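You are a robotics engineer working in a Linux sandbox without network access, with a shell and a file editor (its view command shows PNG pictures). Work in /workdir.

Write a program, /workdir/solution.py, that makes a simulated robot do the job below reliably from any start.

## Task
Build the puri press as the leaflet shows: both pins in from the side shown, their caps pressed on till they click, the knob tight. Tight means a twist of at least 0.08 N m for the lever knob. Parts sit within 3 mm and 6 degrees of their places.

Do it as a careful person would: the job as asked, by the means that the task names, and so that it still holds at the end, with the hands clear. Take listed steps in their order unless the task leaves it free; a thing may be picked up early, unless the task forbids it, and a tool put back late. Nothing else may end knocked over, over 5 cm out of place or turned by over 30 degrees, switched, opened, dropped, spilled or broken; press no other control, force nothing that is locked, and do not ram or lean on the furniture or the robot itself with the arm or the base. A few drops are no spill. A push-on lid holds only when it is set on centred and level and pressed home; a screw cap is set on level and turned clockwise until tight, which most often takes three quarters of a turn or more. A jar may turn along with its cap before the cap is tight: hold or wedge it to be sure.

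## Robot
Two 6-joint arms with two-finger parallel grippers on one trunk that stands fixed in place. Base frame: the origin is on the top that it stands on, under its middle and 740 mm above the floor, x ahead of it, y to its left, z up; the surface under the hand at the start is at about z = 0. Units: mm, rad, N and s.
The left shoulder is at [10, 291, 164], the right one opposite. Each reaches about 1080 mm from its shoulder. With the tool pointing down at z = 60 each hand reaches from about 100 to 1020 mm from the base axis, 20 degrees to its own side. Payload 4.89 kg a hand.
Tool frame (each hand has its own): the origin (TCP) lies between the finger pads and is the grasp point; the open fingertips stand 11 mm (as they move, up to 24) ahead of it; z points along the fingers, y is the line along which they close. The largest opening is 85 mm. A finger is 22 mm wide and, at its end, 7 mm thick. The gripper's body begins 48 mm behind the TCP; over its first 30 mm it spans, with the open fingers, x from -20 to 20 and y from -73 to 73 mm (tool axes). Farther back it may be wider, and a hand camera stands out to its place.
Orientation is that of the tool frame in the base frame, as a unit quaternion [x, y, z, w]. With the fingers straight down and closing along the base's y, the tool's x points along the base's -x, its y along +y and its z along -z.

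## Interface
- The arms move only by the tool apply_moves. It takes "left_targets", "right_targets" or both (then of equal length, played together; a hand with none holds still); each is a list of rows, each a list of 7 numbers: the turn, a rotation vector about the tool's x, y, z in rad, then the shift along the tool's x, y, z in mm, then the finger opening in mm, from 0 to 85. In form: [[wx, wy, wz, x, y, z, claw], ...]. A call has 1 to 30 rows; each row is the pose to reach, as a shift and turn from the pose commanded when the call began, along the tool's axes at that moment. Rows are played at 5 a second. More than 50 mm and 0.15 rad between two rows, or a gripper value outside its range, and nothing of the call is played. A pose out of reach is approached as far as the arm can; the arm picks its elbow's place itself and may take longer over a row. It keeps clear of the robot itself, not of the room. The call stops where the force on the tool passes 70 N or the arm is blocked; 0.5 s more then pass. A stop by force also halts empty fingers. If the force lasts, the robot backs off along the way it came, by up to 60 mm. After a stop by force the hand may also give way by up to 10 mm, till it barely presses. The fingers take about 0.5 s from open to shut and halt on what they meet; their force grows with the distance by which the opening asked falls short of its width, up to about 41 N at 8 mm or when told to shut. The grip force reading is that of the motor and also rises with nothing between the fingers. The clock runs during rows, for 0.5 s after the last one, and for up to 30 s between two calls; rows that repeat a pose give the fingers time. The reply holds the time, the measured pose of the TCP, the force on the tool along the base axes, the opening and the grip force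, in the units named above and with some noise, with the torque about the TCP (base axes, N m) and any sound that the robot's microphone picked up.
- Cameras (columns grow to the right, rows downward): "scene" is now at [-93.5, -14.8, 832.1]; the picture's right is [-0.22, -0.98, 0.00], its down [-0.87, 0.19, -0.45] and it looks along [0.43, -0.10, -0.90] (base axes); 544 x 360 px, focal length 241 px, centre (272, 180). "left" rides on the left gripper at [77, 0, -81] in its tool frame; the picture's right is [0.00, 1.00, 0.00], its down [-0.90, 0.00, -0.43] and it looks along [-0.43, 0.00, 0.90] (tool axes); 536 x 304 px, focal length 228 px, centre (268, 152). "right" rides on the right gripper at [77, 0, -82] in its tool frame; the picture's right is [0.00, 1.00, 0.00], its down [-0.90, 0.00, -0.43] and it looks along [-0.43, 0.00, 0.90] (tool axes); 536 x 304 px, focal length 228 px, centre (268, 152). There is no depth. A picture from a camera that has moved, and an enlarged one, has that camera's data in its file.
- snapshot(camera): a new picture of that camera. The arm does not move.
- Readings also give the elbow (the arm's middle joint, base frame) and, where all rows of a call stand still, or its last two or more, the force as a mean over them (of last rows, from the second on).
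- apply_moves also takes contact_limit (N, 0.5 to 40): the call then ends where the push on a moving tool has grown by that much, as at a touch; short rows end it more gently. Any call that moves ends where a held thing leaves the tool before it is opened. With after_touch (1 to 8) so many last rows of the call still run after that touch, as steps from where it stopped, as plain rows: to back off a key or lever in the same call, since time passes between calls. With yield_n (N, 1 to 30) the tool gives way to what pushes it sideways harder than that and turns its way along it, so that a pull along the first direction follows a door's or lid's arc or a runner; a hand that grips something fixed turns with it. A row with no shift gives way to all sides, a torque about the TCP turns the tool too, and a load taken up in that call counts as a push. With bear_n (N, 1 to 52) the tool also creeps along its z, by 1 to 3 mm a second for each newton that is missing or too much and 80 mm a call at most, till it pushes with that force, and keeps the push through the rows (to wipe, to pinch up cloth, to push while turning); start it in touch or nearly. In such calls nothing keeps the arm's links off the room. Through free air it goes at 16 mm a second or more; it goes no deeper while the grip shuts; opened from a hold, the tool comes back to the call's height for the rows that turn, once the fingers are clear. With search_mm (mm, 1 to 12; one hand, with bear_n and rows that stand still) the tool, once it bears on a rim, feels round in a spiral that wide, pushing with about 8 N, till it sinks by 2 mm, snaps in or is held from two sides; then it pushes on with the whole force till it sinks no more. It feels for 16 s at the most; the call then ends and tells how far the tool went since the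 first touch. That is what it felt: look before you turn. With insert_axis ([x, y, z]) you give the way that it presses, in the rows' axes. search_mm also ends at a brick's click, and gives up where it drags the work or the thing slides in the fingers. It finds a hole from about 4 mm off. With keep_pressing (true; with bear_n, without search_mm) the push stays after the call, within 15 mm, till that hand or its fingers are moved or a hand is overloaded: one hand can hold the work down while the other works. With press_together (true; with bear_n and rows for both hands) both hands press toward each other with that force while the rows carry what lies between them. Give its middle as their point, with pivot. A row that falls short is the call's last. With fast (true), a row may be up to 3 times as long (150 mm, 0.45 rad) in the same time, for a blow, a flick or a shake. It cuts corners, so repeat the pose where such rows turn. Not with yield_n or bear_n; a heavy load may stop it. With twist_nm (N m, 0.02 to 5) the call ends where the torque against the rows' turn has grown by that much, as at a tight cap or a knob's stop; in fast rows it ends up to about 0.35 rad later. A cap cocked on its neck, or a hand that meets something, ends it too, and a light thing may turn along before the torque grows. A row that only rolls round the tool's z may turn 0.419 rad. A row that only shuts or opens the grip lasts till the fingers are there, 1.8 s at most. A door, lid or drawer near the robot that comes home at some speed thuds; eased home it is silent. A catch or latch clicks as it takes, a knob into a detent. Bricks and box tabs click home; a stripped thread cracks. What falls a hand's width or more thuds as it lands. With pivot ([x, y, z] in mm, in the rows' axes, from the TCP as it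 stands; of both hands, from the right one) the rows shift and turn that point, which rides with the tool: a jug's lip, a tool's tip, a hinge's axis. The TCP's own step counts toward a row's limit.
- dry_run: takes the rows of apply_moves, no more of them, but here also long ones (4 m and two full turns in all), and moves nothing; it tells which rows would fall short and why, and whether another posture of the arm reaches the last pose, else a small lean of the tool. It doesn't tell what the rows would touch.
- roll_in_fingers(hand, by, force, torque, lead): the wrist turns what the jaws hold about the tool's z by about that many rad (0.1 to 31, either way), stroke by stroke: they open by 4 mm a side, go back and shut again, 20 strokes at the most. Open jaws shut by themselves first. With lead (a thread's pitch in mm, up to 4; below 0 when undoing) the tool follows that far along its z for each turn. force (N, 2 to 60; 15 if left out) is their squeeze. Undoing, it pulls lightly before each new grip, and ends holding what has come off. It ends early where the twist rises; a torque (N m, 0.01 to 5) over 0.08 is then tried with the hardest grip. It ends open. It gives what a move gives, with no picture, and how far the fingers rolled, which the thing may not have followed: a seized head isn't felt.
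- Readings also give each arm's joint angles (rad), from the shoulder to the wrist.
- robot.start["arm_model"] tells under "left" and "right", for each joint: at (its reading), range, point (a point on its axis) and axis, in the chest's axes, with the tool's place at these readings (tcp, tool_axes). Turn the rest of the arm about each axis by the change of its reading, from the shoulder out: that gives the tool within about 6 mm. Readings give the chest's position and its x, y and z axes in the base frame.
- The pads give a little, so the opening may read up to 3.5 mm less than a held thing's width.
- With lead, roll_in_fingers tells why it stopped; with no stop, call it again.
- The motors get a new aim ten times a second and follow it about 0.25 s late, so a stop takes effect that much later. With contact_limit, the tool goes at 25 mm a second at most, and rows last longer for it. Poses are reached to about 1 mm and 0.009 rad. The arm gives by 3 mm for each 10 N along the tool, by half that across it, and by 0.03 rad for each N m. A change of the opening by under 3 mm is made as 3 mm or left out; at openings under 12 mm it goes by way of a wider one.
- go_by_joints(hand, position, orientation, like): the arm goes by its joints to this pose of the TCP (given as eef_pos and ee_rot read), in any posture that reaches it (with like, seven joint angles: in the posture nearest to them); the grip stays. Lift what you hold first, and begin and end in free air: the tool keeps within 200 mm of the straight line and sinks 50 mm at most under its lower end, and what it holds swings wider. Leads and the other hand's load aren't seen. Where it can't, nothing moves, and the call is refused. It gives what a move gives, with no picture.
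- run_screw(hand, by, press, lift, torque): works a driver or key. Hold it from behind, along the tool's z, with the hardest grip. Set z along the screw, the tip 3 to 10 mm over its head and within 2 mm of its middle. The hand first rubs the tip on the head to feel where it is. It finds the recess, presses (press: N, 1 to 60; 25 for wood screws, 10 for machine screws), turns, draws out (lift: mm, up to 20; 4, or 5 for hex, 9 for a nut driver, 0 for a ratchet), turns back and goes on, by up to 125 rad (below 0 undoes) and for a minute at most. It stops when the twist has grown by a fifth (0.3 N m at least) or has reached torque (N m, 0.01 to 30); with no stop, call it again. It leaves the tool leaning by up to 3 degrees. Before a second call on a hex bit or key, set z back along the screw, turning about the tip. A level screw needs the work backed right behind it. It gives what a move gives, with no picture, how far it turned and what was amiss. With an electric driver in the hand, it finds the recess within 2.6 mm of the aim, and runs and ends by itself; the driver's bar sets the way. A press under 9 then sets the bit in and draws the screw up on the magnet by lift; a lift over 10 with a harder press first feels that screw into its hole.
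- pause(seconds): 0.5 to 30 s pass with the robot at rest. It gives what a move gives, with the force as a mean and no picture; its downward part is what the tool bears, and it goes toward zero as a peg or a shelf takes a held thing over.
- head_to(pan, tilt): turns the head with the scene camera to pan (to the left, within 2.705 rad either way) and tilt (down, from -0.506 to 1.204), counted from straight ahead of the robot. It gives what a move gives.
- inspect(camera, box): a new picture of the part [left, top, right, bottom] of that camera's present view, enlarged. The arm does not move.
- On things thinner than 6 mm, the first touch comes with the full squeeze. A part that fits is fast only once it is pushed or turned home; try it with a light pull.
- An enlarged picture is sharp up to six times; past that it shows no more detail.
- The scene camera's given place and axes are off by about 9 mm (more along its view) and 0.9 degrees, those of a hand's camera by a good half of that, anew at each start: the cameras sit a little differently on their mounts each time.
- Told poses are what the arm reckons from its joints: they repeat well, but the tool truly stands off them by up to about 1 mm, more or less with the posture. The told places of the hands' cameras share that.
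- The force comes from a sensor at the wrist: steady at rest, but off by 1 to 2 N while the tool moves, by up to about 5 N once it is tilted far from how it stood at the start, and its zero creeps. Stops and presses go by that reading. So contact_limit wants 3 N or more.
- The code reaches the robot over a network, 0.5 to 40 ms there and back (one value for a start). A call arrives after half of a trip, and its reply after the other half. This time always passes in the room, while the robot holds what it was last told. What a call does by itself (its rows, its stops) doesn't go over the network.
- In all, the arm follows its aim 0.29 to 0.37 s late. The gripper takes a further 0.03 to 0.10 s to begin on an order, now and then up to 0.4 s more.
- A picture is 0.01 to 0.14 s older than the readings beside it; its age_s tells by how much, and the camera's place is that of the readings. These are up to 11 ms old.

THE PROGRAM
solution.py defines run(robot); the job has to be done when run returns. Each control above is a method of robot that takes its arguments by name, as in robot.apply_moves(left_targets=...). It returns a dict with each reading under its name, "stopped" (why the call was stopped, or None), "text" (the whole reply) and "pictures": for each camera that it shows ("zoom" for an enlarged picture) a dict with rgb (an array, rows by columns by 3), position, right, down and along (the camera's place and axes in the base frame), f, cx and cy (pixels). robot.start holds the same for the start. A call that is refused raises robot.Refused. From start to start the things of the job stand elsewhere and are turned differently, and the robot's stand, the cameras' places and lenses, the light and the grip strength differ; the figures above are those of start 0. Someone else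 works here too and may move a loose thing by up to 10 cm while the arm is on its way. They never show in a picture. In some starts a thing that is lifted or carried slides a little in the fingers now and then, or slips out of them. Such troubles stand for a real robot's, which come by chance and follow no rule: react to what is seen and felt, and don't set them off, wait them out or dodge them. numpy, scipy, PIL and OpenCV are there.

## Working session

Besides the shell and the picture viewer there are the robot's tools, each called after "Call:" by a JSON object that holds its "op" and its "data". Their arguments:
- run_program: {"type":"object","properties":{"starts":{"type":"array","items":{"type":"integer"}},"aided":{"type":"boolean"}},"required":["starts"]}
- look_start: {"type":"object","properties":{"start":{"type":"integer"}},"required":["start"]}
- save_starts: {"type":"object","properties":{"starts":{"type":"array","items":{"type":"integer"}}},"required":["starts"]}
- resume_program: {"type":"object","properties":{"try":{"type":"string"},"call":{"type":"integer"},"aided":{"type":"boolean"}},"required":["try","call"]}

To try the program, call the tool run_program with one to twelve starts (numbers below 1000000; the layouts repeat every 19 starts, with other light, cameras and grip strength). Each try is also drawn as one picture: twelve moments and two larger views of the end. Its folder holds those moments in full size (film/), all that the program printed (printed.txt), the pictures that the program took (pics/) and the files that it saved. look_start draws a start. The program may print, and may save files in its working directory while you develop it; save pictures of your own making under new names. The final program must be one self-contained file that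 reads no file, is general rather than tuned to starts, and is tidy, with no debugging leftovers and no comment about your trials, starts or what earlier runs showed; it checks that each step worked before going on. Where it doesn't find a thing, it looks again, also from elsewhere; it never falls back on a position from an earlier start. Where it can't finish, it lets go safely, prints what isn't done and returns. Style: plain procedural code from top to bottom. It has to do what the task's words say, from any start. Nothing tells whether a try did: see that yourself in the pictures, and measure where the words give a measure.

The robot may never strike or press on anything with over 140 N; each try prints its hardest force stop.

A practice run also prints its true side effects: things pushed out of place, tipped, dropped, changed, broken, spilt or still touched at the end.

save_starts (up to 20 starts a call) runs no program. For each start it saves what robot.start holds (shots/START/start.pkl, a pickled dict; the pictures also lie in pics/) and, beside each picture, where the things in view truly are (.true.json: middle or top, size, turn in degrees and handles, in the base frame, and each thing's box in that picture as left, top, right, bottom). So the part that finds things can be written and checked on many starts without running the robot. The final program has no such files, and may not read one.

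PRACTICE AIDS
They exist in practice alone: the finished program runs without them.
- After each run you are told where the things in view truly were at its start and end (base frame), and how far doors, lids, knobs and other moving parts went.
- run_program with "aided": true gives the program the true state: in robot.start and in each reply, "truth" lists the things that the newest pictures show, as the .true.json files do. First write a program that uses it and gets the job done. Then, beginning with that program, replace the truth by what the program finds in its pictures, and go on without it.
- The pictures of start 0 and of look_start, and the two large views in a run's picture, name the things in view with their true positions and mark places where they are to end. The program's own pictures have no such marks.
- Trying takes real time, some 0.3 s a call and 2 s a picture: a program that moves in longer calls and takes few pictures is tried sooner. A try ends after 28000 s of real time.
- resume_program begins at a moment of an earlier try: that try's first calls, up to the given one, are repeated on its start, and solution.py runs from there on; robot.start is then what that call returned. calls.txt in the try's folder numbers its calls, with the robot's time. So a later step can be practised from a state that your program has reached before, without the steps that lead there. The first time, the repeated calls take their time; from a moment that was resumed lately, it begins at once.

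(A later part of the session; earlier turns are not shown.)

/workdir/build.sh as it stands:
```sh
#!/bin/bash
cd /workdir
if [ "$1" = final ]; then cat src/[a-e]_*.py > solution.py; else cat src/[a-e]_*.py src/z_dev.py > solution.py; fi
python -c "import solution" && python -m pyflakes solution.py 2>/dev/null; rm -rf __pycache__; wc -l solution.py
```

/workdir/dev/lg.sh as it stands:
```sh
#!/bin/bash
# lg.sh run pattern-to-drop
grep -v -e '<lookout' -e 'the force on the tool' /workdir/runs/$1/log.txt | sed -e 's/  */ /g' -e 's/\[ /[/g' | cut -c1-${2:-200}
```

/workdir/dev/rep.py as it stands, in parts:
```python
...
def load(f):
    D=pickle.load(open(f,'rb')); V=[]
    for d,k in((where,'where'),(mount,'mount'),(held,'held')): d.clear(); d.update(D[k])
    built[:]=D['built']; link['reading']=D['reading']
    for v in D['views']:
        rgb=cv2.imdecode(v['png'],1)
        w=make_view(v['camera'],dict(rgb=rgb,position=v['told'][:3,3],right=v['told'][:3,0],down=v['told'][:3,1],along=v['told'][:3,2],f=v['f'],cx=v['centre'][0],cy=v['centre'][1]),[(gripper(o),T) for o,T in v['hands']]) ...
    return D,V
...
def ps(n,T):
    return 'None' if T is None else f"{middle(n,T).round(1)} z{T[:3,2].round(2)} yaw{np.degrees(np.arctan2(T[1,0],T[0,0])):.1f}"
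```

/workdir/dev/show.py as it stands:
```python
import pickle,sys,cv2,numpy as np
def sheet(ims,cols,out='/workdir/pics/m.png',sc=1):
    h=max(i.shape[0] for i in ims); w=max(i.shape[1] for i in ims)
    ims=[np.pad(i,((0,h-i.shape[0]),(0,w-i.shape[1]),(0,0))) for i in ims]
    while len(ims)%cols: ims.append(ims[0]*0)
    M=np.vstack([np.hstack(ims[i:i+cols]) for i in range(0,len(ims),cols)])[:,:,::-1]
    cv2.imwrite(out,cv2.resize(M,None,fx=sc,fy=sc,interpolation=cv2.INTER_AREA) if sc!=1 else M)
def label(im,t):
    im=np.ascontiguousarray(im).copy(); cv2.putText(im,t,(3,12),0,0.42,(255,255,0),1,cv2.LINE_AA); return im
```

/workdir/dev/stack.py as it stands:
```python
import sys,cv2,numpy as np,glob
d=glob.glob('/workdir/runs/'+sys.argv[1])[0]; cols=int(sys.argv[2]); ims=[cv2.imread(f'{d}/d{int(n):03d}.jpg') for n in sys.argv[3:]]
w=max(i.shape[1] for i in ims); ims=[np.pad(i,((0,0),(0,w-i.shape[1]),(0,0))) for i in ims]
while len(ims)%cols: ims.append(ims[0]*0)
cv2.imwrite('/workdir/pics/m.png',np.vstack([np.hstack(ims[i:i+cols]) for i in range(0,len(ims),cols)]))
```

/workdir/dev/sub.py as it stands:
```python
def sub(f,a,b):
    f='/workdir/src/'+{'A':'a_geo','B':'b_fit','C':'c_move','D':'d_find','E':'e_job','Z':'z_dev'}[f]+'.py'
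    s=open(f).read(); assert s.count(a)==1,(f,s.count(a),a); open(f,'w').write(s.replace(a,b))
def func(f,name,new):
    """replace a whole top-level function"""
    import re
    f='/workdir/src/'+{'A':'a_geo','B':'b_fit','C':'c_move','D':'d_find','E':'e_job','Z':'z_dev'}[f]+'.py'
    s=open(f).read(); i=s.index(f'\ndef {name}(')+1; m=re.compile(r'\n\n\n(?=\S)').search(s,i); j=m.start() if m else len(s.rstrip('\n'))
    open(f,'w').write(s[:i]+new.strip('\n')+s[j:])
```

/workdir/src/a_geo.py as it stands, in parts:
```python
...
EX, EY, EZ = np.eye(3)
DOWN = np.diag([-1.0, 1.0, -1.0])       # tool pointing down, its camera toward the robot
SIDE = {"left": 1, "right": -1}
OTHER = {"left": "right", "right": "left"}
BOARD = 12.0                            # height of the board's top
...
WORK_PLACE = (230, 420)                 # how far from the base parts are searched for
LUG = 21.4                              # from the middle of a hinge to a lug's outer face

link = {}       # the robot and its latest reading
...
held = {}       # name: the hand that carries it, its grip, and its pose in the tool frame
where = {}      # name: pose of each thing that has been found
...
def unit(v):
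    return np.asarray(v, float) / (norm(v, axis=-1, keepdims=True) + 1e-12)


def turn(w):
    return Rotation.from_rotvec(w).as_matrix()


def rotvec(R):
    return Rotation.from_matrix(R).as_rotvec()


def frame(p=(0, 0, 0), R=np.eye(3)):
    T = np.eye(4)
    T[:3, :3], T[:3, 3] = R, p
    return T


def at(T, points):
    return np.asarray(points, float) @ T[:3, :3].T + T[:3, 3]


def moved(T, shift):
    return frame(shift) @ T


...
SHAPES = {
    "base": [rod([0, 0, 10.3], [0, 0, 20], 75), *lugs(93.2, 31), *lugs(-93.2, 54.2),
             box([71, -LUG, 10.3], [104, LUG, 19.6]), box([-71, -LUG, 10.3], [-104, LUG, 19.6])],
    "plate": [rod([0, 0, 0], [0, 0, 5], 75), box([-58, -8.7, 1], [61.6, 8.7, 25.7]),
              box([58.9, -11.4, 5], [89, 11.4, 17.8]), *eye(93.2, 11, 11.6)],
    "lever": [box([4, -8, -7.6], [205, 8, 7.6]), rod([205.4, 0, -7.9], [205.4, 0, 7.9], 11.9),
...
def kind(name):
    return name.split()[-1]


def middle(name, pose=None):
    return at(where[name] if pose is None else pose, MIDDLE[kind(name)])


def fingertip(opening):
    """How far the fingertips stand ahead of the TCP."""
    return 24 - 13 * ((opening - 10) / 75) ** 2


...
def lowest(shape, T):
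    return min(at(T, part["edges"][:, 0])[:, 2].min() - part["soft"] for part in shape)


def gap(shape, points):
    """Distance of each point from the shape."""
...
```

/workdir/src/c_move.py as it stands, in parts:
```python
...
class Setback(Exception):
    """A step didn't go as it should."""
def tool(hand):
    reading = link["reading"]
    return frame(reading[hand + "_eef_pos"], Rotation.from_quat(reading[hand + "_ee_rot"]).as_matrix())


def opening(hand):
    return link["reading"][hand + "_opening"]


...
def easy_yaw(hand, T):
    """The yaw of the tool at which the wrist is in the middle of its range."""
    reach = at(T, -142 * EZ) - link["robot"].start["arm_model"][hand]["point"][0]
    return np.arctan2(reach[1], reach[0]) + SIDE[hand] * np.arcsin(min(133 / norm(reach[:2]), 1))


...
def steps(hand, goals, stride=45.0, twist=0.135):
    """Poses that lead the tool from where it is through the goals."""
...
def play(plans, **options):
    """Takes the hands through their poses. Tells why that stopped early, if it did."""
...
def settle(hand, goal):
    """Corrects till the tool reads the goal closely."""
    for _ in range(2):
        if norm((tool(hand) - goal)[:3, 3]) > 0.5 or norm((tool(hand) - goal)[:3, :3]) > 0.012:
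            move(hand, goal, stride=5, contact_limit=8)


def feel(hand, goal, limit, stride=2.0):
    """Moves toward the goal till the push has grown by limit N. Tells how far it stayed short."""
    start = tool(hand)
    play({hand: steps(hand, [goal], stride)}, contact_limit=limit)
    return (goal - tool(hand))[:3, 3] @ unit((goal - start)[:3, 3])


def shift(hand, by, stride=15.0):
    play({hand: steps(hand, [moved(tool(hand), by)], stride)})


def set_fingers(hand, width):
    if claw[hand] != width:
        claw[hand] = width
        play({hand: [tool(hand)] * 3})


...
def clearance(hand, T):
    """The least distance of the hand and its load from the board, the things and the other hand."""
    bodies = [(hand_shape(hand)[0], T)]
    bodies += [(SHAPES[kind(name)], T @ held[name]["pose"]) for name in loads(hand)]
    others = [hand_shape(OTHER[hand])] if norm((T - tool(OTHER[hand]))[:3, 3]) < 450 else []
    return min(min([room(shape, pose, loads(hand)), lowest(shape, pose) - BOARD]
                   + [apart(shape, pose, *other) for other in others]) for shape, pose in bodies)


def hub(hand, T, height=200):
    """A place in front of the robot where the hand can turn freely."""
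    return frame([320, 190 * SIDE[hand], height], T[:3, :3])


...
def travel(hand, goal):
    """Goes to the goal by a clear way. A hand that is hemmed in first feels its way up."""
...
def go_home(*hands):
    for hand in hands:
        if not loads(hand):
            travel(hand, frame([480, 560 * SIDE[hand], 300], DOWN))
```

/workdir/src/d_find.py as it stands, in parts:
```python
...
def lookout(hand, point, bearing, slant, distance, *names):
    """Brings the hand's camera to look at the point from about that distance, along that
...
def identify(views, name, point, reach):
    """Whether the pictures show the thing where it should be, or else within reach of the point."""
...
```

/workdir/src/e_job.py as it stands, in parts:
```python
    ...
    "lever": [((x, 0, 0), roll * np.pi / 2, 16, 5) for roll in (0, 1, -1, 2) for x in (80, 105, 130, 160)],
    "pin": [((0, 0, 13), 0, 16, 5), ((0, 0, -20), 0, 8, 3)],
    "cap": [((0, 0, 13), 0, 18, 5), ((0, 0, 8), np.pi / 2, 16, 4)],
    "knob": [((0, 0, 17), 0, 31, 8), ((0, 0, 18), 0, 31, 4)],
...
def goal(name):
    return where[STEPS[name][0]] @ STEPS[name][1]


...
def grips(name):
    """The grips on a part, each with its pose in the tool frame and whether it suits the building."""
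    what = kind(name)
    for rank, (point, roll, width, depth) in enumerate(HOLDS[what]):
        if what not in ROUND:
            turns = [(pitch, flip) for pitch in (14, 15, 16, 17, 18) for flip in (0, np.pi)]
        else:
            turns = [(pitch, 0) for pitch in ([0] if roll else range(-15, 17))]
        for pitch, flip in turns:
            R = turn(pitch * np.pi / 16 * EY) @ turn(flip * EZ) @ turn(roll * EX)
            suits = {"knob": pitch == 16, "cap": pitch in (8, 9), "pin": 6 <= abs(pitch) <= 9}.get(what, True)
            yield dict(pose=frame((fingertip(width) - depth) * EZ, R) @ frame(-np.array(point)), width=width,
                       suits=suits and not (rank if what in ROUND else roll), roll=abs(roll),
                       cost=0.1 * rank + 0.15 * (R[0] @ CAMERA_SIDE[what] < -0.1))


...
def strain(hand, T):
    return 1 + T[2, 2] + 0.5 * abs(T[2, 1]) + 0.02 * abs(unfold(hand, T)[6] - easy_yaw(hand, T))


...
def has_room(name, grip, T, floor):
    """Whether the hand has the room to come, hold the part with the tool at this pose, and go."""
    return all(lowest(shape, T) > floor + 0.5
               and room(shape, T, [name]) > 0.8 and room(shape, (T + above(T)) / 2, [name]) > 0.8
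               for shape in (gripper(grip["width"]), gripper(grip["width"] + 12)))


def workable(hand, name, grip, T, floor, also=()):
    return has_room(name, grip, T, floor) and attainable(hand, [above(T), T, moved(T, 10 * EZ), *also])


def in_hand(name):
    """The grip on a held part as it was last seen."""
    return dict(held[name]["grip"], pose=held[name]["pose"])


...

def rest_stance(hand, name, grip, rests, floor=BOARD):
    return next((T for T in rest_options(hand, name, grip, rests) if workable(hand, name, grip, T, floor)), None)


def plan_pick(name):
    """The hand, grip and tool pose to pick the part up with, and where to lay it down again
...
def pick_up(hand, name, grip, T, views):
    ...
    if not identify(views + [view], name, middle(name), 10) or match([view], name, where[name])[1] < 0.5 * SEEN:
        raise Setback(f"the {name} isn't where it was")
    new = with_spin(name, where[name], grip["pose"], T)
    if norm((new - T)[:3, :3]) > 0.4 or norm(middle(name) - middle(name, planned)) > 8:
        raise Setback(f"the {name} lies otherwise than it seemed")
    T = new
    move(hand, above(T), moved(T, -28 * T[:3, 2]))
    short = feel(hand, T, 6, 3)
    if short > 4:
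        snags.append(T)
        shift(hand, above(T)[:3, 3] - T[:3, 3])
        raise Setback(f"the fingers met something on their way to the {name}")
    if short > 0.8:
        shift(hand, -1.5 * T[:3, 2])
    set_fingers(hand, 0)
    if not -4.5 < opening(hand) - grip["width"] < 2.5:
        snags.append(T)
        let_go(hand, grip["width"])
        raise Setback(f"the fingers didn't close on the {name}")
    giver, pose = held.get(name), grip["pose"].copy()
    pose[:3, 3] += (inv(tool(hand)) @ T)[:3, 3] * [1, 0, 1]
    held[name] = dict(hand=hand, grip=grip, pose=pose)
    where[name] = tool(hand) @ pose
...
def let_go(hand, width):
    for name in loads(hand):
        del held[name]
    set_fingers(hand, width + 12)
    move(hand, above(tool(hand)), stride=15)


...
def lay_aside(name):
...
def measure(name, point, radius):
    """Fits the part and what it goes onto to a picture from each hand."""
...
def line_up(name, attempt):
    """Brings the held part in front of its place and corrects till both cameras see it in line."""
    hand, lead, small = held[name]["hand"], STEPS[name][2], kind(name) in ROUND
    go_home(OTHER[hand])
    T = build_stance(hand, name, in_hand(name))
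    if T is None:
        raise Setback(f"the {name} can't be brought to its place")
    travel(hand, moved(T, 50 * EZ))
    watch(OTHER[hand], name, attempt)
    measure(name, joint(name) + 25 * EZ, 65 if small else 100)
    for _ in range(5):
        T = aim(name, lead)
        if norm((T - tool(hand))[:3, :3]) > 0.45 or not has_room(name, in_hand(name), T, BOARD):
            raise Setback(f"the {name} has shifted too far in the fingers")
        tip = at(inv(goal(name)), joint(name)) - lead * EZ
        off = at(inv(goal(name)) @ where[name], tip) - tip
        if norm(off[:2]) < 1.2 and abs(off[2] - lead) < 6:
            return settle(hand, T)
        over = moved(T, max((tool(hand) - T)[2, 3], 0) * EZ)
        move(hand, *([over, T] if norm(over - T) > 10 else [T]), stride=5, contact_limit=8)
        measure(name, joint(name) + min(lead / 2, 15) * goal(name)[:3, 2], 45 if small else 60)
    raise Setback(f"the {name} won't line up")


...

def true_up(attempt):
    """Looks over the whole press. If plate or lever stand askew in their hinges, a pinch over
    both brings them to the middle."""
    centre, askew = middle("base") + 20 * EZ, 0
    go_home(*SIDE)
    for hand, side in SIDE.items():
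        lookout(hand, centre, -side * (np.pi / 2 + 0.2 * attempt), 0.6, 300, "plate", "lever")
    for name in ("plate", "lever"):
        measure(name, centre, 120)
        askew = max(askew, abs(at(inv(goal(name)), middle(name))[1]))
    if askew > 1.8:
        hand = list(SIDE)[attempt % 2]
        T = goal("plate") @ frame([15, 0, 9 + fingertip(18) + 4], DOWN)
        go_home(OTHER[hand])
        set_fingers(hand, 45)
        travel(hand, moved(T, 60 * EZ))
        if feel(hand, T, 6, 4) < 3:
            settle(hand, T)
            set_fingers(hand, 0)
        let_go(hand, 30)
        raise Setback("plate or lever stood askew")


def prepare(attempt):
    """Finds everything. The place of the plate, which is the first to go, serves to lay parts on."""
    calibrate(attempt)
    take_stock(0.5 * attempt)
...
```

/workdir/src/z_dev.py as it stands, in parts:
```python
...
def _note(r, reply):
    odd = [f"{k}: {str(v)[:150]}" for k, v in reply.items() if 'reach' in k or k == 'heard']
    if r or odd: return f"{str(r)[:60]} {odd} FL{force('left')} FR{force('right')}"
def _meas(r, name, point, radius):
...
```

View /workdir/pics/m.png

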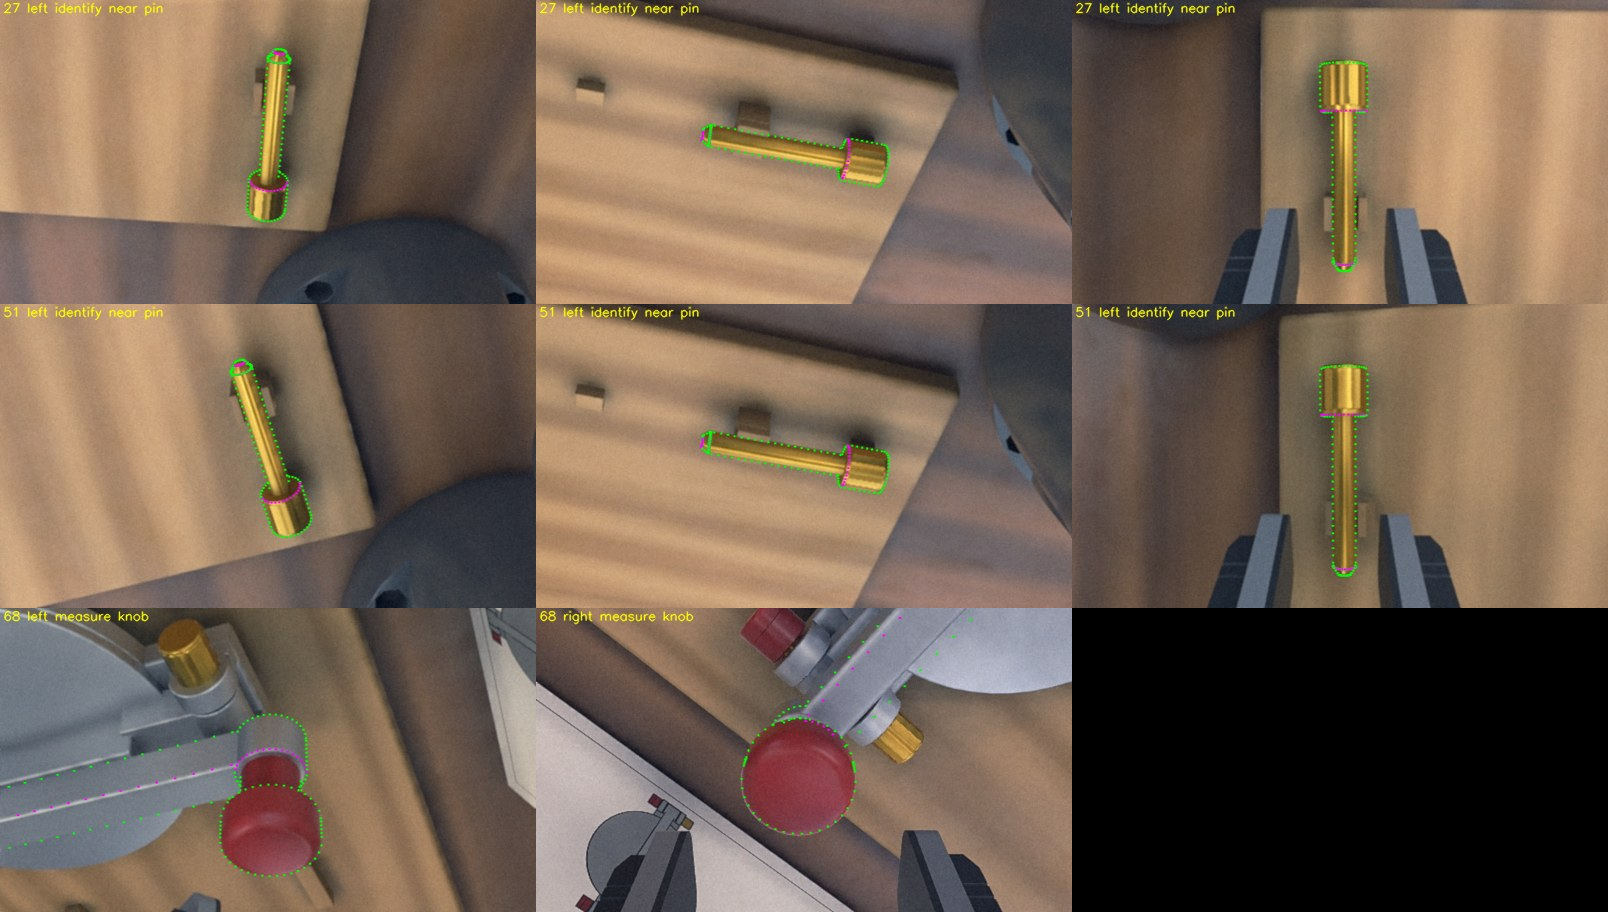

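```bash
cd /workdir; grep -n -B3 -A1 "^[0-9]* 615\.[0-9]" runs/019_start46/calls.txt | head; dev/lg.sh 019_start24 240 | awk '/build FAR CAP 0/,/build FAR CAP 4/' | cut -c1-250; dev/lg.sh 019_start24 240 | awk '/build PLATE 0/,/build FAR PIN 0/' | cut -c1-200
```

```text
524-524 610.5 s dry_run
525-525 612.2 s apply_moves
526-526 612.2 s dry_run
527:527 615.7 s apply_moves
528:528 615.8 s dry_run
529-529 618.0 s apply_moves
 294.9 582 build FAR CAP 0
 312.4 604 <identify far cap True [249. -283.6 29.3] z[0.01 -1. -0. ] yaw103.3 sh [0.68 0.69] d019
 312.4 605 <plan_pick right [249. -289. 48.] z[-0. 0. -1.] x[0.01 -1. -0. ] rest None dry 84
 317.5 611 <identify far cap True [249.1 -283.7 29.2] z[0.01 -1. -0.01] yaw99.1 sh [0.65 0.75 0.81] d020
 322.5 616 <feel right short 2.1 F[-0.1 0.2 0.2]
 326.7 623 <pick_up opening 17.2 grip 32.7
 326.7 623 line_up far cap
 335.7 644 <measure far cap rel [0.5 51.38 1.77] rot [-0. -0.04 1. ] base [331.76 -51.19 12.19] 0.08 sh [0.67 0.59 0.7 0.67] off 0.30 inhand [-0.03 0.21 3.95] -0.033 d021
 340.9 657 <measure far cap rel [0.2 0.06 16.07] rot [-0. 0.02 1. ] base [331.78 -51.26 12.7 ] 0.14 sh [0.64 0.53 0.64 0.68] off 0.28 inhand [-0.3 -0.2 3.86] -0.018 d022
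 343.7 662 <settle right [0.19 0.25 0.39] 0.002
 352.2 677 <feel left short 7.1 F[0.9 0.6 -0.6]
 352.2 677 <brace left [424. 9. 56.] z[-0. -0.52 -0.85] x[-0. 0.85 -0.52] dry 92
 356.0 686 <feel right short 1.1 F[-0.3 -1.2 0.1]
 362.4 702 !! take_note the far cap slipped out of the fingers
 362.4 702 !! squeeze the far cap slipped out of the fingers
 364.3 707 !! build the far cap slipped out of the fingers
 364.3 707 build FAR CAP 1
 364.3 707 overview (0.5,)
 369.9 729 <take_note stopped in row 3 (right hand): the held thing left the tool; [] FL[0.4 -0.8 0.3] FR[0.1 0.4 -0.1]
 369.9 729 !! overview the right hand didn't get where it was sent
 369.9 729 !! take_stock the right hand didn't get where it was sent
 369.9 729 !! build the right hand didn't get where it was sent
 369.9 729 build FAR CAP 2
 369.9 729 overview (1.0,)
 388.7 772 <take_stock d023
 leaflet [503.7 -39.1 3.4] z[-0. 0. 1.] yaw-2.5 0.80
 base [331.8 -51.2 32.7] z[-0. 0. 1.] yaw0.1 0.54
 lever [301.6 -194.4 27.3] z[0.05 -0. 1. ] yaw-167.0 0.69
 far pin [424.8 -39.6 43.1] z[-0.01 1. -0.01] yaw110.4 0.45
 near pin [236.7 90.6 24.2] z[-0.01 1. 0.01] yaw90.3 0.70
 knob [451.2 -224.6 31. ] z[-0.02 0.01 1. ] yaw-12.5 0.78
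 near cap [309.8 -284.1 28. ] z[-0. -1. 0.02] yaw-87.8 0.69
 plate [331.9 -51.9 40.5] z[-0. 0. 1.] yaw0.1 0.66
 far cap [426. -93.8 20. ] z[0.02 0.01 -1. ] yaw5.3 0.71
 410.2 798 <identify far cap True [425. -94.4 21. ] z[0.02 0.05 -1. ] yaw5.4 sh [0.63 0.63] d024
 414.2 802 !! plan_pick no hand can get at the far cap
 414.2 802 !! build no hand can get at the far cap
 414.2 802 build FAR CAP 3
 414.2 802 overview (0.0,)
 426.9 822 <take_stock d025
 leaflet [503.7 -39.1 3.4] z[-0. 0. 1.] yaw-2.5 0.73
 base [331.8 -51.2 32.7] z[-0. 0. 1.] yaw0.1 0.46
 lever [301.7 -194.5 27.3] z[0.05 0. 1. ] yaw-167.0 0.77
 far pin [424.8 -39.6 43.1] z[-0.01 1. -0.01] yaw110.4 0.35
 near pin [236. 91.1 25.6] z[-0.02 1. -0. ] yaw-74.2 0.65
 knob [451.1 -224.8 31.1] z[-0.02 0.03 1. ] yaw-12.5 0.82
 near cap [310.1 -283.7 28.4] z[-0.01 -1. 0. ] yaw-60.8 0.69
 plate [331.9 -51.9 40.5] z[-0. 0. 1.] yaw0.1 0.69
 far cap [425.7 -94.4 20.7] z[0.03 0.03 -1. ] yaw5.4 0.77
 436.6 839 <identify far cap True [424.5 -94.8 22.5] z[0.01 0.03 -1. ] yaw5.5 sh [0.63 0.54] d026
 440.9 845 !! plan_pick no hand can get at the far cap
 440.9 845 !! build no hand can get at the far cap
 440.9 845 build FAR CAP 4
 68.7 232 build PLATE 0
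 107.1 269 <identify plate True [378.1 174.7 19.3] z[-0. -0. 1.] yaw165.1 sh [0.83 0.76] d001
 107.1 270 <plan_pick left [364. 179. 44.] z[0. 0. -1.] x[-0.97 0.26 -0. ] rest None dry 28
 111.8 276 <identify plate True [378.1 174.6 19.7] z[-0. -0. 1.] yaw165.1 sh [0.79 0.8 0.73] d002
 116.7 281 <feel left short 0.0 F[-0.1 0.1 0.7]
 119.6 287 !! take_note the plate slipped out of the fingers
 119.6 287 !! pick_up the plate slipped out of the fingers
 119.6 287 !! build the plate slipped out of the fingers
 119.6 287 build PLATE 1
 119.6 287 overview (0.5,)
 136.7 317 <take_stock d003
 leaflet [503.7 -39.1 3.4] z[-0. 0. 1.] yaw-2.5 0.77
 base [331.9 -51.3 31.8] z[0. 0. 1.] yaw0.2 0.64
 lever [301.8 -194. 27.2] z[0.05 -0.01 1. ] yaw-166.9 0.71
 far pin [235.8 194.6 26.7] z[-0. 1. 0.01] yaw89.7 0.63
 near pin [236.4 91.3 25.9] z[-0.02 1. 0. ] yaw91.5 0.69
 knob [451.7 -224.8 29.9] z[-0.02 0.03 1. ] yaw-12.5 0.83
 far cap [250.4 -284.3 27.8] z[-0.01 -1. 0.02] yaw-92.2 0.66
 near cap [310.5 -284. 27.5] z[0.01 -1. -0.02] yaw89.3 0.68
 plate [377.5 174.2 18.8] z[0.01 -0. 1. ] yaw165.2 0.70
 150.5 336 <identify plate True [377.2 173.4 19.3] z[-0. -0. 1.] yaw165.2 sh [0.79 0.73] d004
 150.5 337 <plan_pick left [363. 177. 44.] z[0. 0. -1.] x[-0.97 0.26 -0. ] rest None dry 42
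 155.2 347 <identify plate True [377.3 173.3 19.3] z[-0. -0. 1.] yaw165.2 sh [0.77 0.77 0.08] d005
 155.2 347 !! pick_up the plate isn't where it was
 155.2 347 !! build the plate isn't where it was
 155.2 347 build PLATE 2
 155.2 347 overview (1.0,)
 175.0 378 <take_stock d006
 leaflet [503.7 -39.1 3.4] z[-0. 0. 1.] yaw-2.5 0.76
 base [331.9 -51.3 31.8] z[0. 0. 1.] yaw0.2 0.66
 lever [301.5 -194.5 27.5] z[0.05 0. 1. ] yaw-167.0 0.65
 far pin [236.4 195. 25.8] z[-0. 1. -0.] yaw-84.8 0.64
 near pin [237.2 90.5 24.9] z[-0. 1. 0.01] yaw90.4 0.68
 knob [451.4 -224.8 31. ] z[-0.02 0.02 1. ] yaw-12.5 0.73
 far cap [249.6 -284.3 27.9] z[0.01 -1. 0.02] yaw-92.2 0.63
 near cap [310.1 -284.1 27.7] z[0.01 -1. -0. ] yaw83.7 0.60
 plate [377.4 112.6 18.7] z[0.01 0.01 1. ] yaw165.5 0.70
 188.7 396 <identify plate True [377.1 112.1 19.4] z[-0. -0. 1.] yaw165.3 sh [0.81 0.75] d007
 188.7 397 <plan_pick left [363. 116. 44.] z[0. 0. -1.] x[-0.97 0.25 0. ] rest None dry 56
 193.3 403 <identify plate True [377. 112. 19.8] z[-0. 0. 1.] yaw165.3 sh [0.8 0.76 0.73] d008
 198.3 408 <feel left short 0.4 F[-0.4 0.2 0.4]
 201.8 415 <pick_up opening 18.2 grip 32.2
 201.8 415 line_up plate
 213.1 442 <measure plate rel [0.43 -0.87 50.05] rot [-0.01 0. 0. ] base [331.65 -51.19 11.82] 0.15 sh [0.65 0.7 0.74 0.76] off 0.25 mid -0.8 inhand [0.01 0.92 0.14] -0.004 d009
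 215.6 449 <measure plate rel [0.05 -0.5 25.6 ] rot [-0. -0. -0.] base [331.79 -51.73 12.38] 0.21 sh [0.56 0.65 0.76 0.76] off 0.20 mid -0.5 inhand [0.03 1.21 -0. ] -0.004 d010
 218.7 453 <settle left [-0.42 0.65 0.23] 0.010
 223.3 461 <feel left short 3.2 F[-0.2 -0.3 -4. ]
 223.3 461 <lower left height 0.2 F[-0.2 -0.3 -4. ]
 230.0 470 check plate
 230.0 473 <measure plate rel [0.16 -0.72 -0.2 ] rot [0. -0. -0.] base [332.06 -51.73 12.44] 0.17 sh [0.7 0.63 0.82 0.75] off 0.15 mid -0.7 d011
 230.0 473 build FAR PIN 0
```

View /workdir/runs/019_start46/film.png

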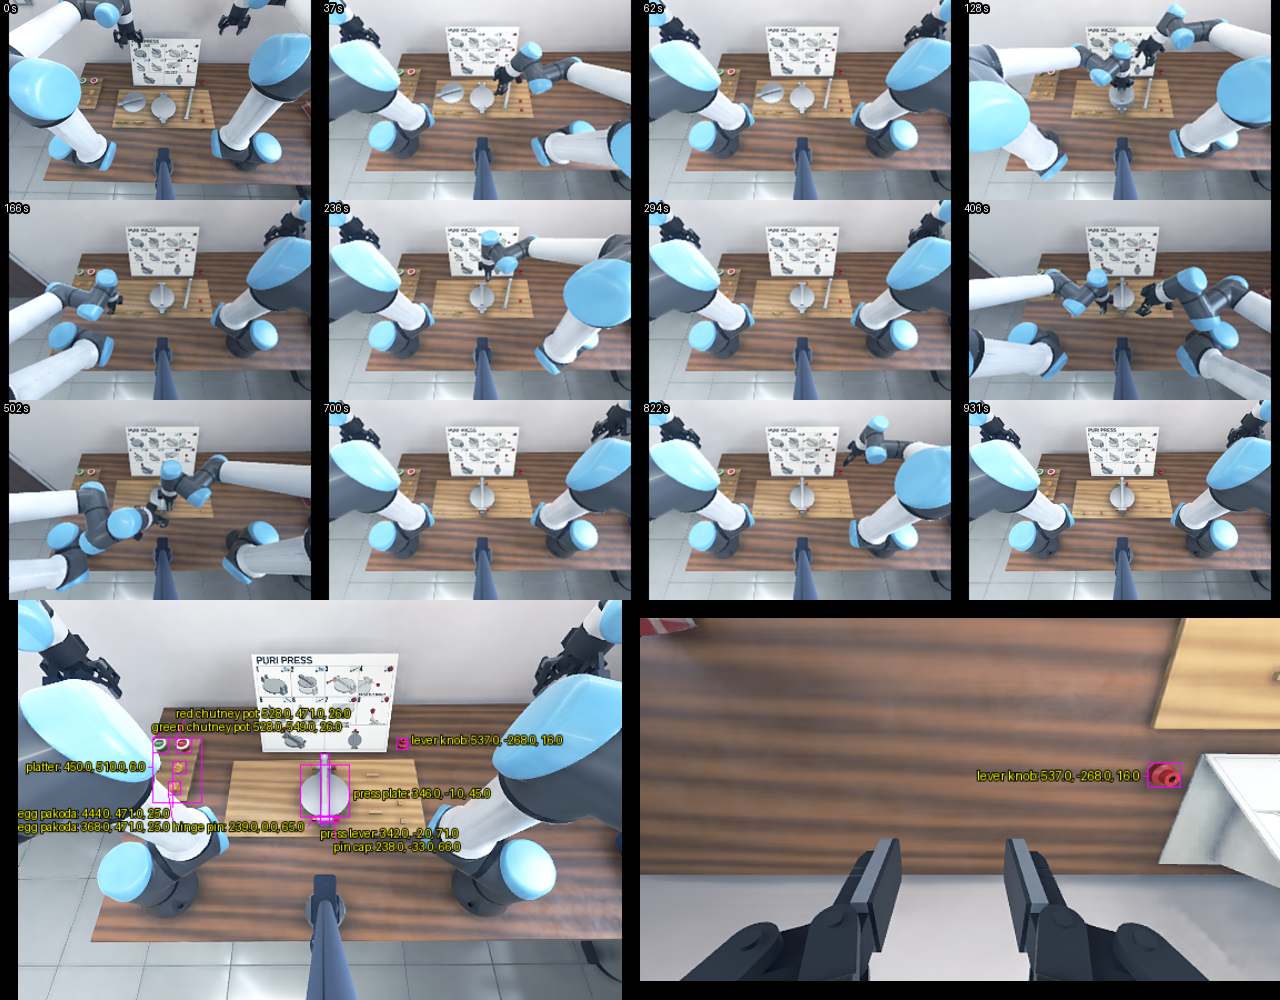

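```bash
cd /workdir; awk '/build FAR CAP 0/,/build FAR CAP 2/' runs/019_start24/log.txt | sed 's/  */ /g' | cut -c1-200 | grep -v lookout; awk '/build FAR CAP 0/,/line_up far cap/' runs/015_start24/log.txt | sed 's/  */ /g' | cut -c1-200 | grep -v lookout;  ls runs/019_start24/film runs/019_start46/film; python dev/stack.py 019_start24 1 20 22 24
```

```text
 294.9 582 build FAR CAP 0
 312.4 604 <identify far cap True [ 249. -283.6 29.3] z[ 0.01 -1. -0. ] yaw103.3 sh [0.68 0.69] d019
 312.4 605 <plan_pick right [ 249. -289. 48.] z[-0. 0. -1.] x[ 0.01 -1. -0. ] rest None dry 84
 317.5 611 <identify far cap True [ 249.1 -283.7 29.2] z[ 0.01 -1. -0.01] yaw99.1 sh [0.65 0.75 0.81] d020
 322.5 616 <feel right short 2.1 F[-0.1 0.2 0.2]
 326.7 623 <pick_up opening 17.2 grip 32.7
 326.7 623 line_up far cap
 335.7 644 <measure far cap rel [ 0.5 51.38 1.77] rot [-0. -0.04 1. ] base [331.76 -51.19 12.19] 0.08 sh [0.67 0.59 0.7 0.67] off 0.30 inhand [-0.03 0.21 3.95] -0.033 d021
 340.9 657 <measure far cap rel [ 0.2 0.06 16.07] rot [-0. 0.02 1. ] base [331.78 -51.26 12.7 ] 0.14 sh [0.64 0.53 0.64 0.68] off 0.28 inhand [-0.3 -0.2 3.86] -0.018 d022
 343.7 662 <settle right [0.19 0.25 0.39] 0.002
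 352.2 677 <take_note stopped in row 12 (left hand): the force on the tool changed [] FL[ 0.9 0.6 -0.6] FR[-0.1 0.1 0.6]
 352.2 677 <feel left short 7.1 F[ 0.9 0.6 -0.6]
 352.2 677 <brace left [424. 9. 56.] z[-0. -0.52 -0.85] x[-0. 0.85 -0.52] dry 92
 356.0 686 <take_note stopped in row 14 (right hand): the force on the tool change [] FL[ 1.1 1.5 -0.7] FR[-0.3 -1.2 0.1]
 356.0 686 <feel right short 1.1 F[-0.3 -1.2 0.1]
 362.4 702 !! take_note the far cap slipped out of the fingers
 362.4 702 !! squeeze the far cap slipped out of the fingers
 364.3 707 !! build the far cap slipped out of the fingers
 364.3 707 build FAR CAP 1
 364.3 707 overview (0.5,)
 369.9 729 <take_note stopped in row 3 (right hand): the held thing left the tool; [] FL[ 0.4 -0.8 0.3] FR[ 0.1 0.4 -0.1]
 369.9 729 !! overview the right hand didn't get where it was sent
 369.9 729 !! take_stock the right hand didn't get where it was sent
 369.9 729 !! build the right hand didn't get where it was sent
 369.9 729 build FAR CAP 2
 191.7 401 build FAR CAP 0
 207.4 424 <identify far cap True [ 309.1 -283.8 28.4] z[ 0.01 -1. -0. ] yaw89.6 sh [0.74 0.77] d011
 207.4 427 <plan_pick right [ 309. -289. 47.] z[-0. 0. -1.] x[ 0.01 -1. -0. ] rest None dry 90
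 214.3 432 <identify far cap True [ 309.2 -283.8 28.5] z[ 0.01 -1. -0.01] yaw90.2 sh [0.74 0.74 0.72] d012
 219.0 437 <feel right short -0.2 F[ 0.4 -0.4 0.5]
 222.3 442 <pick_up opening 17.5 grip 33.1
 222.3 442 line_up far cap
runs/019_start24/film:
00_0s.png
01_24s.png
02_48s.png
03_69s.png
04_123s.png
05_158s.png
06_202s.png
07_253s.png
08_318s.png
09_375s.png
10_474s.png
11_572s.png

runs/019_start46/film:
00_0s.png
01_37s.png
02_62s.png
03_128s.png
04_166s.png
05_236s.png
06_294s.png
07_406s.png
08_502s.png
09_700s.png
10_822s.png
11_931s.png
```

View /workdir/pics/m.png

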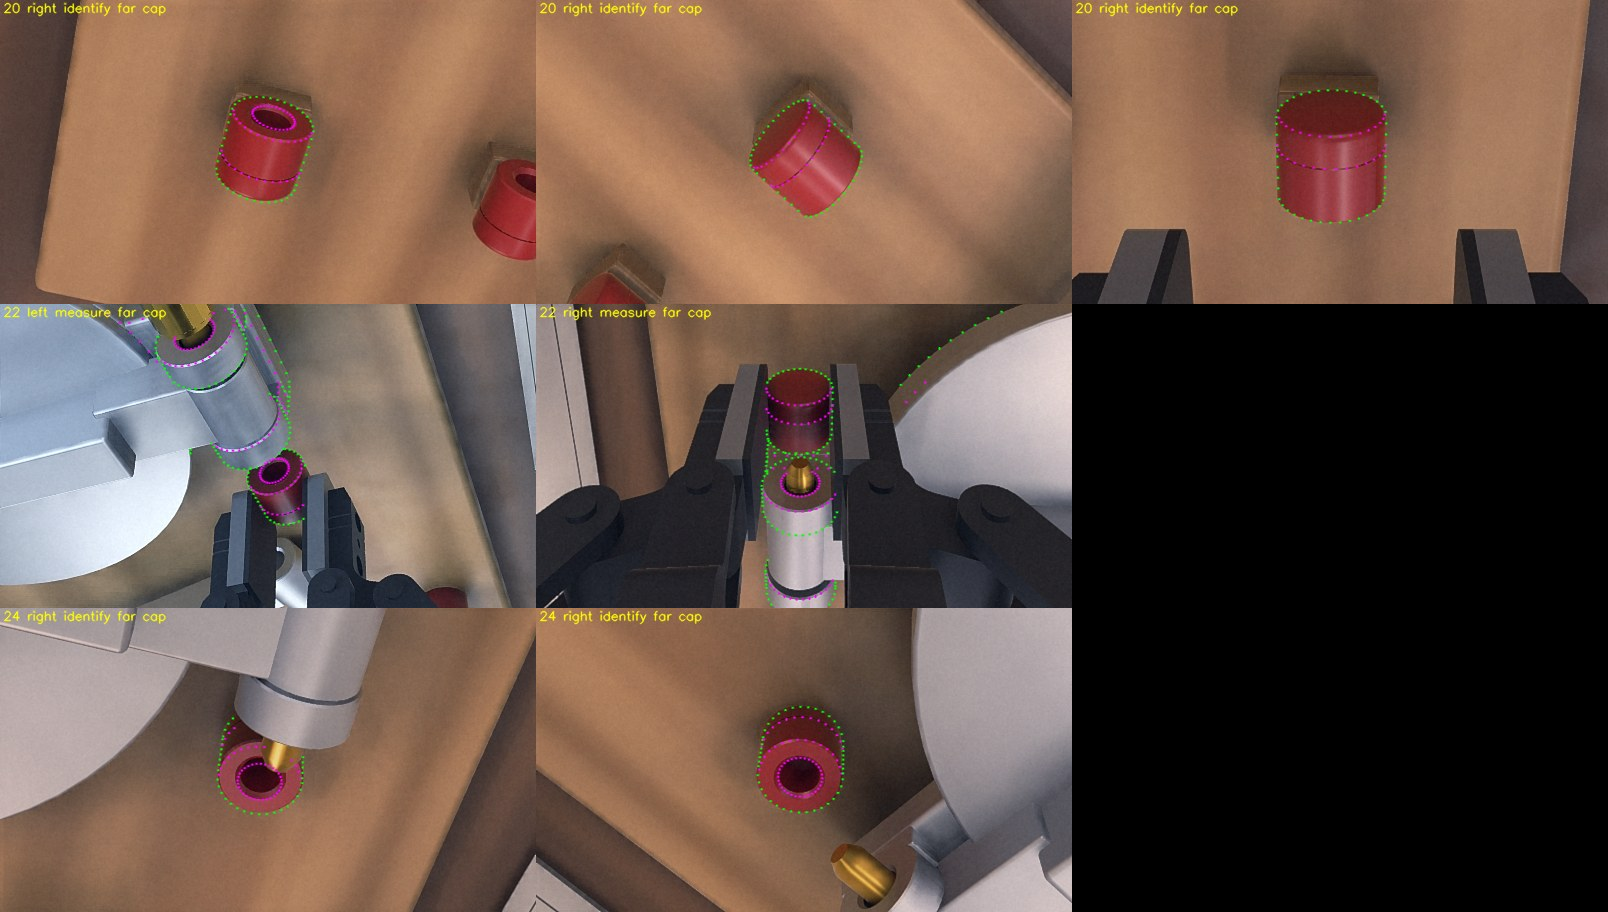

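```bash
cd /workdir; cat > /tmp/e.py <<'E'
exec(open('dev/sub.py').read())
func('C','feel','''
def feel(hand, goal, limit, stride=2.0):
    """Moves toward the goal till the push has grown by limit N. Tells how far short of the goal
    it touched, or 0 if it touched nothing."""
    start = tool(hand)
    if not play({hand: steps(hand, [goal], stride)}, contact_limit=limit):
        return 0.0
    return max((goal - tool(hand))[:3, 3] @ unit((goal - start)[:3, 3]), 0.1)
''')
sub('C','''reach = at(T, -142 * EZ) - link''','''reach = at(T, -WRIST * EZ) - link''')
sub('A','''LUG = 21.4 ''','''WRIST = 242                             # from the TCP back to the middle of the wrist
LUG = 21.4 ''')
func('C','attainable','''
def wrist_room(hand, T):
    """The least distance of the wrist's links from the board, the things, and the wall that may
    stand right behind the leaflet."""
    across = turn(easy_yaw(hand, T) * EZ) @ EY
    back = unit(np.cross(across, T[:3, 2]))
    points = at(T, -WRIST * EZ) + np.array([0 * back, 50 * back] + [100 * back + d * SIDE[hand] * across for d in (0, 65, 130)])
    gaps = [gap(SHAPES[kind(name)], at(inv(pose), points)).min() for name, pose in where.items()]
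    wall = where["leaflet"][0, 3] + 190 if "leaflet" in where else np.inf
    return min([points[:, 2].min() - BOARD, wall - points[:, 0].max(), *gaps]) - 55


def attainable(hand, poses):
    """Whether the arm can take the tool through these poses, wherever it is now."""
    return (all(wrist_room(hand, T) > 10 for T in poses)
            and reaches(hand, [hub(hand, tool(hand)), hub(hand, poses[0]), *poses]))
''')
sub('C','''lowest(shape, pose) - BOARD]''','''lowest(shape, pose) - BOARD, wrist_room(hand, T)]''')
sub('E','''((0, 0, 13), 0, 16, 5), ((0, 0, -20), 0, 8, 3)]''','''((0, 0, 13), 0, 16, 6), ((0, 0, -14.5), 0, 8, 3.5)]''')
sub('E','''[((0, 0, 13), 0, 18, 5), ((0, 0, 8), np.pi / 2, 16, 4)]''','''[((0, 0, 13), 0, 18, 6), ((0, 0, 8), np.pi / 2, 16, 4), ((0, 0, 11), 0, 18, 3), ((0, 0, 5), 0, 18, 3)]''')
sub('E','''    if short > 4:
        snags''','''    if short > 2.5:
        snags''')
sub('E','''    if short > 0.8:
        shift(hand, -1.5 * T[:3, 2])
''','''    if short:
        shift(hand, -T[:3, 2])
    else:
        settle(hand, T)
''')
sub('E','''def rest_stance(hand, name, grip, rests, floor=BOARD):''','''def rest_stance(hand, name, grip, rests, floor=BOARD - 3):''')
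sub('E','''    return 1 + T[2, 2] + 0.5 * abs(T[2, 1]) + 0.02''','''    return 1 + T[2, 2] + 0.5 * abs(T[2, 1]) + 0.1 * abs(T[0, 2]) + 0.02''')
sub('E','''        if norm((T - tool(hand))[:3, :3]) > 0.45 or not has_room(name, in_hand(name), T, BOARD):
            raise''','''        shallow = fingertip(opening(hand)) - at(held[name]["pose"], held[name]["grip"]["point"])[2] < 2.5
        if (shallow and small) or norm((T - tool(hand))[:3, :3]) > 0.45 or not has_room(name, in_hand(name), T, BOARD):
            lay_aside(name)
            raise''')
sub('E','''frame(-np.array(point)), width=width,''','''frame(-np.array(point)), point=point, width=width,''')
func('E','true_up','''
def true_up(attempt):
    """Looks over the whole press. Plate and lever have play in their hinges; one that sits off
    its place is taken by its bar and set right."""
    centre = middle("base") + 20 * EZ
    go_home(*SIDE)
    for hand, side in SIDE.items():
        lookout(hand, centre, -side * (np.pi / 2 + 0.2 * attempt), 0.6, 300, "plate", "lever")
    for name, tips in (("plate", (15, 0, 12)), ("lever", (108, 0, -4))):
        measure(name, centre, 120)
        if norm((middle(name) - middle(name, goal(name)))[:2]) > 2:
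            hand = list(SIDE)[attempt % 2]
            T = where[name] @ frame(tips + fingertip(17) * EZ, DOWN)
            go_home(OTHER[hand])
            set_fingers(hand, 32)
            travel(hand, moved(T, 60 * EZ))
            if not feel(hand, T, 6, 4):
                settle(hand, T)
                set_fingers(hand, 0)
                change = goal(name) @ inv(where[name])
                level = frame(change[:3, 3] * [1, 1, 0], turn(rotvec(change[:3, :3]) * EZ))
                feel(hand, level @ tool(hand), 6, 1)
                where[name] = goal(name)
            let_go(hand, 20)
            raise Setback(f"the {name} sat askew")
''')
sub('Z','''{str(r)[:60]}''','''{str(r)[:110]}''')
E
python /tmp/e.py; cat > /tmp/t.py <<'E'
exec(open('dev/rep.py').read())
for k in (13,14):
    D,V=load(f'/workdir/runs/015_start24/s{k:03d}.pkl'); it=iter(V); look=lambda *a:next(it); n=D['args'][0]; t=time.time(); measure(*D['args'])
    H,G=held[n]['pose'],held[n]['grip']['pose']; print(k,middle(n,H)-middle(n,G),rotvec((H@inv(G))[:3,:3])[1],round(time.time()-t,1))
s=pickle.load(open(sorted(glob.glob('shots/*/start.pkl'))[0],'rb'))
class R: start=s
link['robot']=R
reaches=lambda *a:True; go_home=lambda *a:None
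for f,spot_ in (('019_start46/s037',[374,200,12.]),('019_start24/s024',[365,180,12.])):
    D,V=load(f'runs/{f}.pkl'); n=D['args'][0]; identify(V,*D['args']); link['free spot']=np.array(spot_)
    for i in range(4):
        t=time.time(); print(n,ps(n,where[n]))
        h,g,T,rest=plan_pick(n); print('  ',h,g['point'],T[:3,3].round(),T[:3,2].round(2),None if rest is None else (rest[:3,3].round(),rest[:3,2].round(2)),round(time.time()-t,1))
        if rest is None: break
        where[n]=rest@g['pose']
E
python /tmp/t.py
```

```text
13 [-0.41 -0.08 -5.72] -0.04399121938696045 1.4
14 [-0.11 -0.02 -6.08] -0.006802756507939185 1.3
knob [ 537.4 -268.7   12.3] z[ 0.01 -0.02 -1.  ] yaw-3.1
   right (0, 0, 17) [ 536. -277.   27.] [ 0.07  0.54 -0.84] (array([374., 214.,  36.]), array([-0.  , -0.83, -0.56])) 7.8
knob [374. 200.  28.] z[-0. -1. -0.] yaw-90.0
   left (0, 0, 17) [374. 194.  40.] [ 0.    0.56 -0.83] (array([374., 212.,  37.]), array([ 0.  , -0.83, -0.56])) 0.8
knob [374. 200.  31.] z[-0.  0.  1.] yaw90.0
   left (0, 0, 17) [374. 200.  44.] [-0. -0. -1.] None 0.1
far cap [425.  -94.4  20.9] z[ 0.02  0.06 -1.  ] yaw5.4
   right (0, 0, 5) [ 428. -106.   41.] [-0.17  0.57 -0.8 ] (array([365., 200.,  32.]), array([-0.  , -0.83, -0.56])) 2.0
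far cap [365.  180.   20.9] z[-0. -1. -0.] yaw-90.0
   right (0, 0, 13) [365. 175.  39.] [ 0.  0. -1.] None 0.1
```

```bash
cd /workdir; ./build.sh
```

```text
1571 solution.py
```

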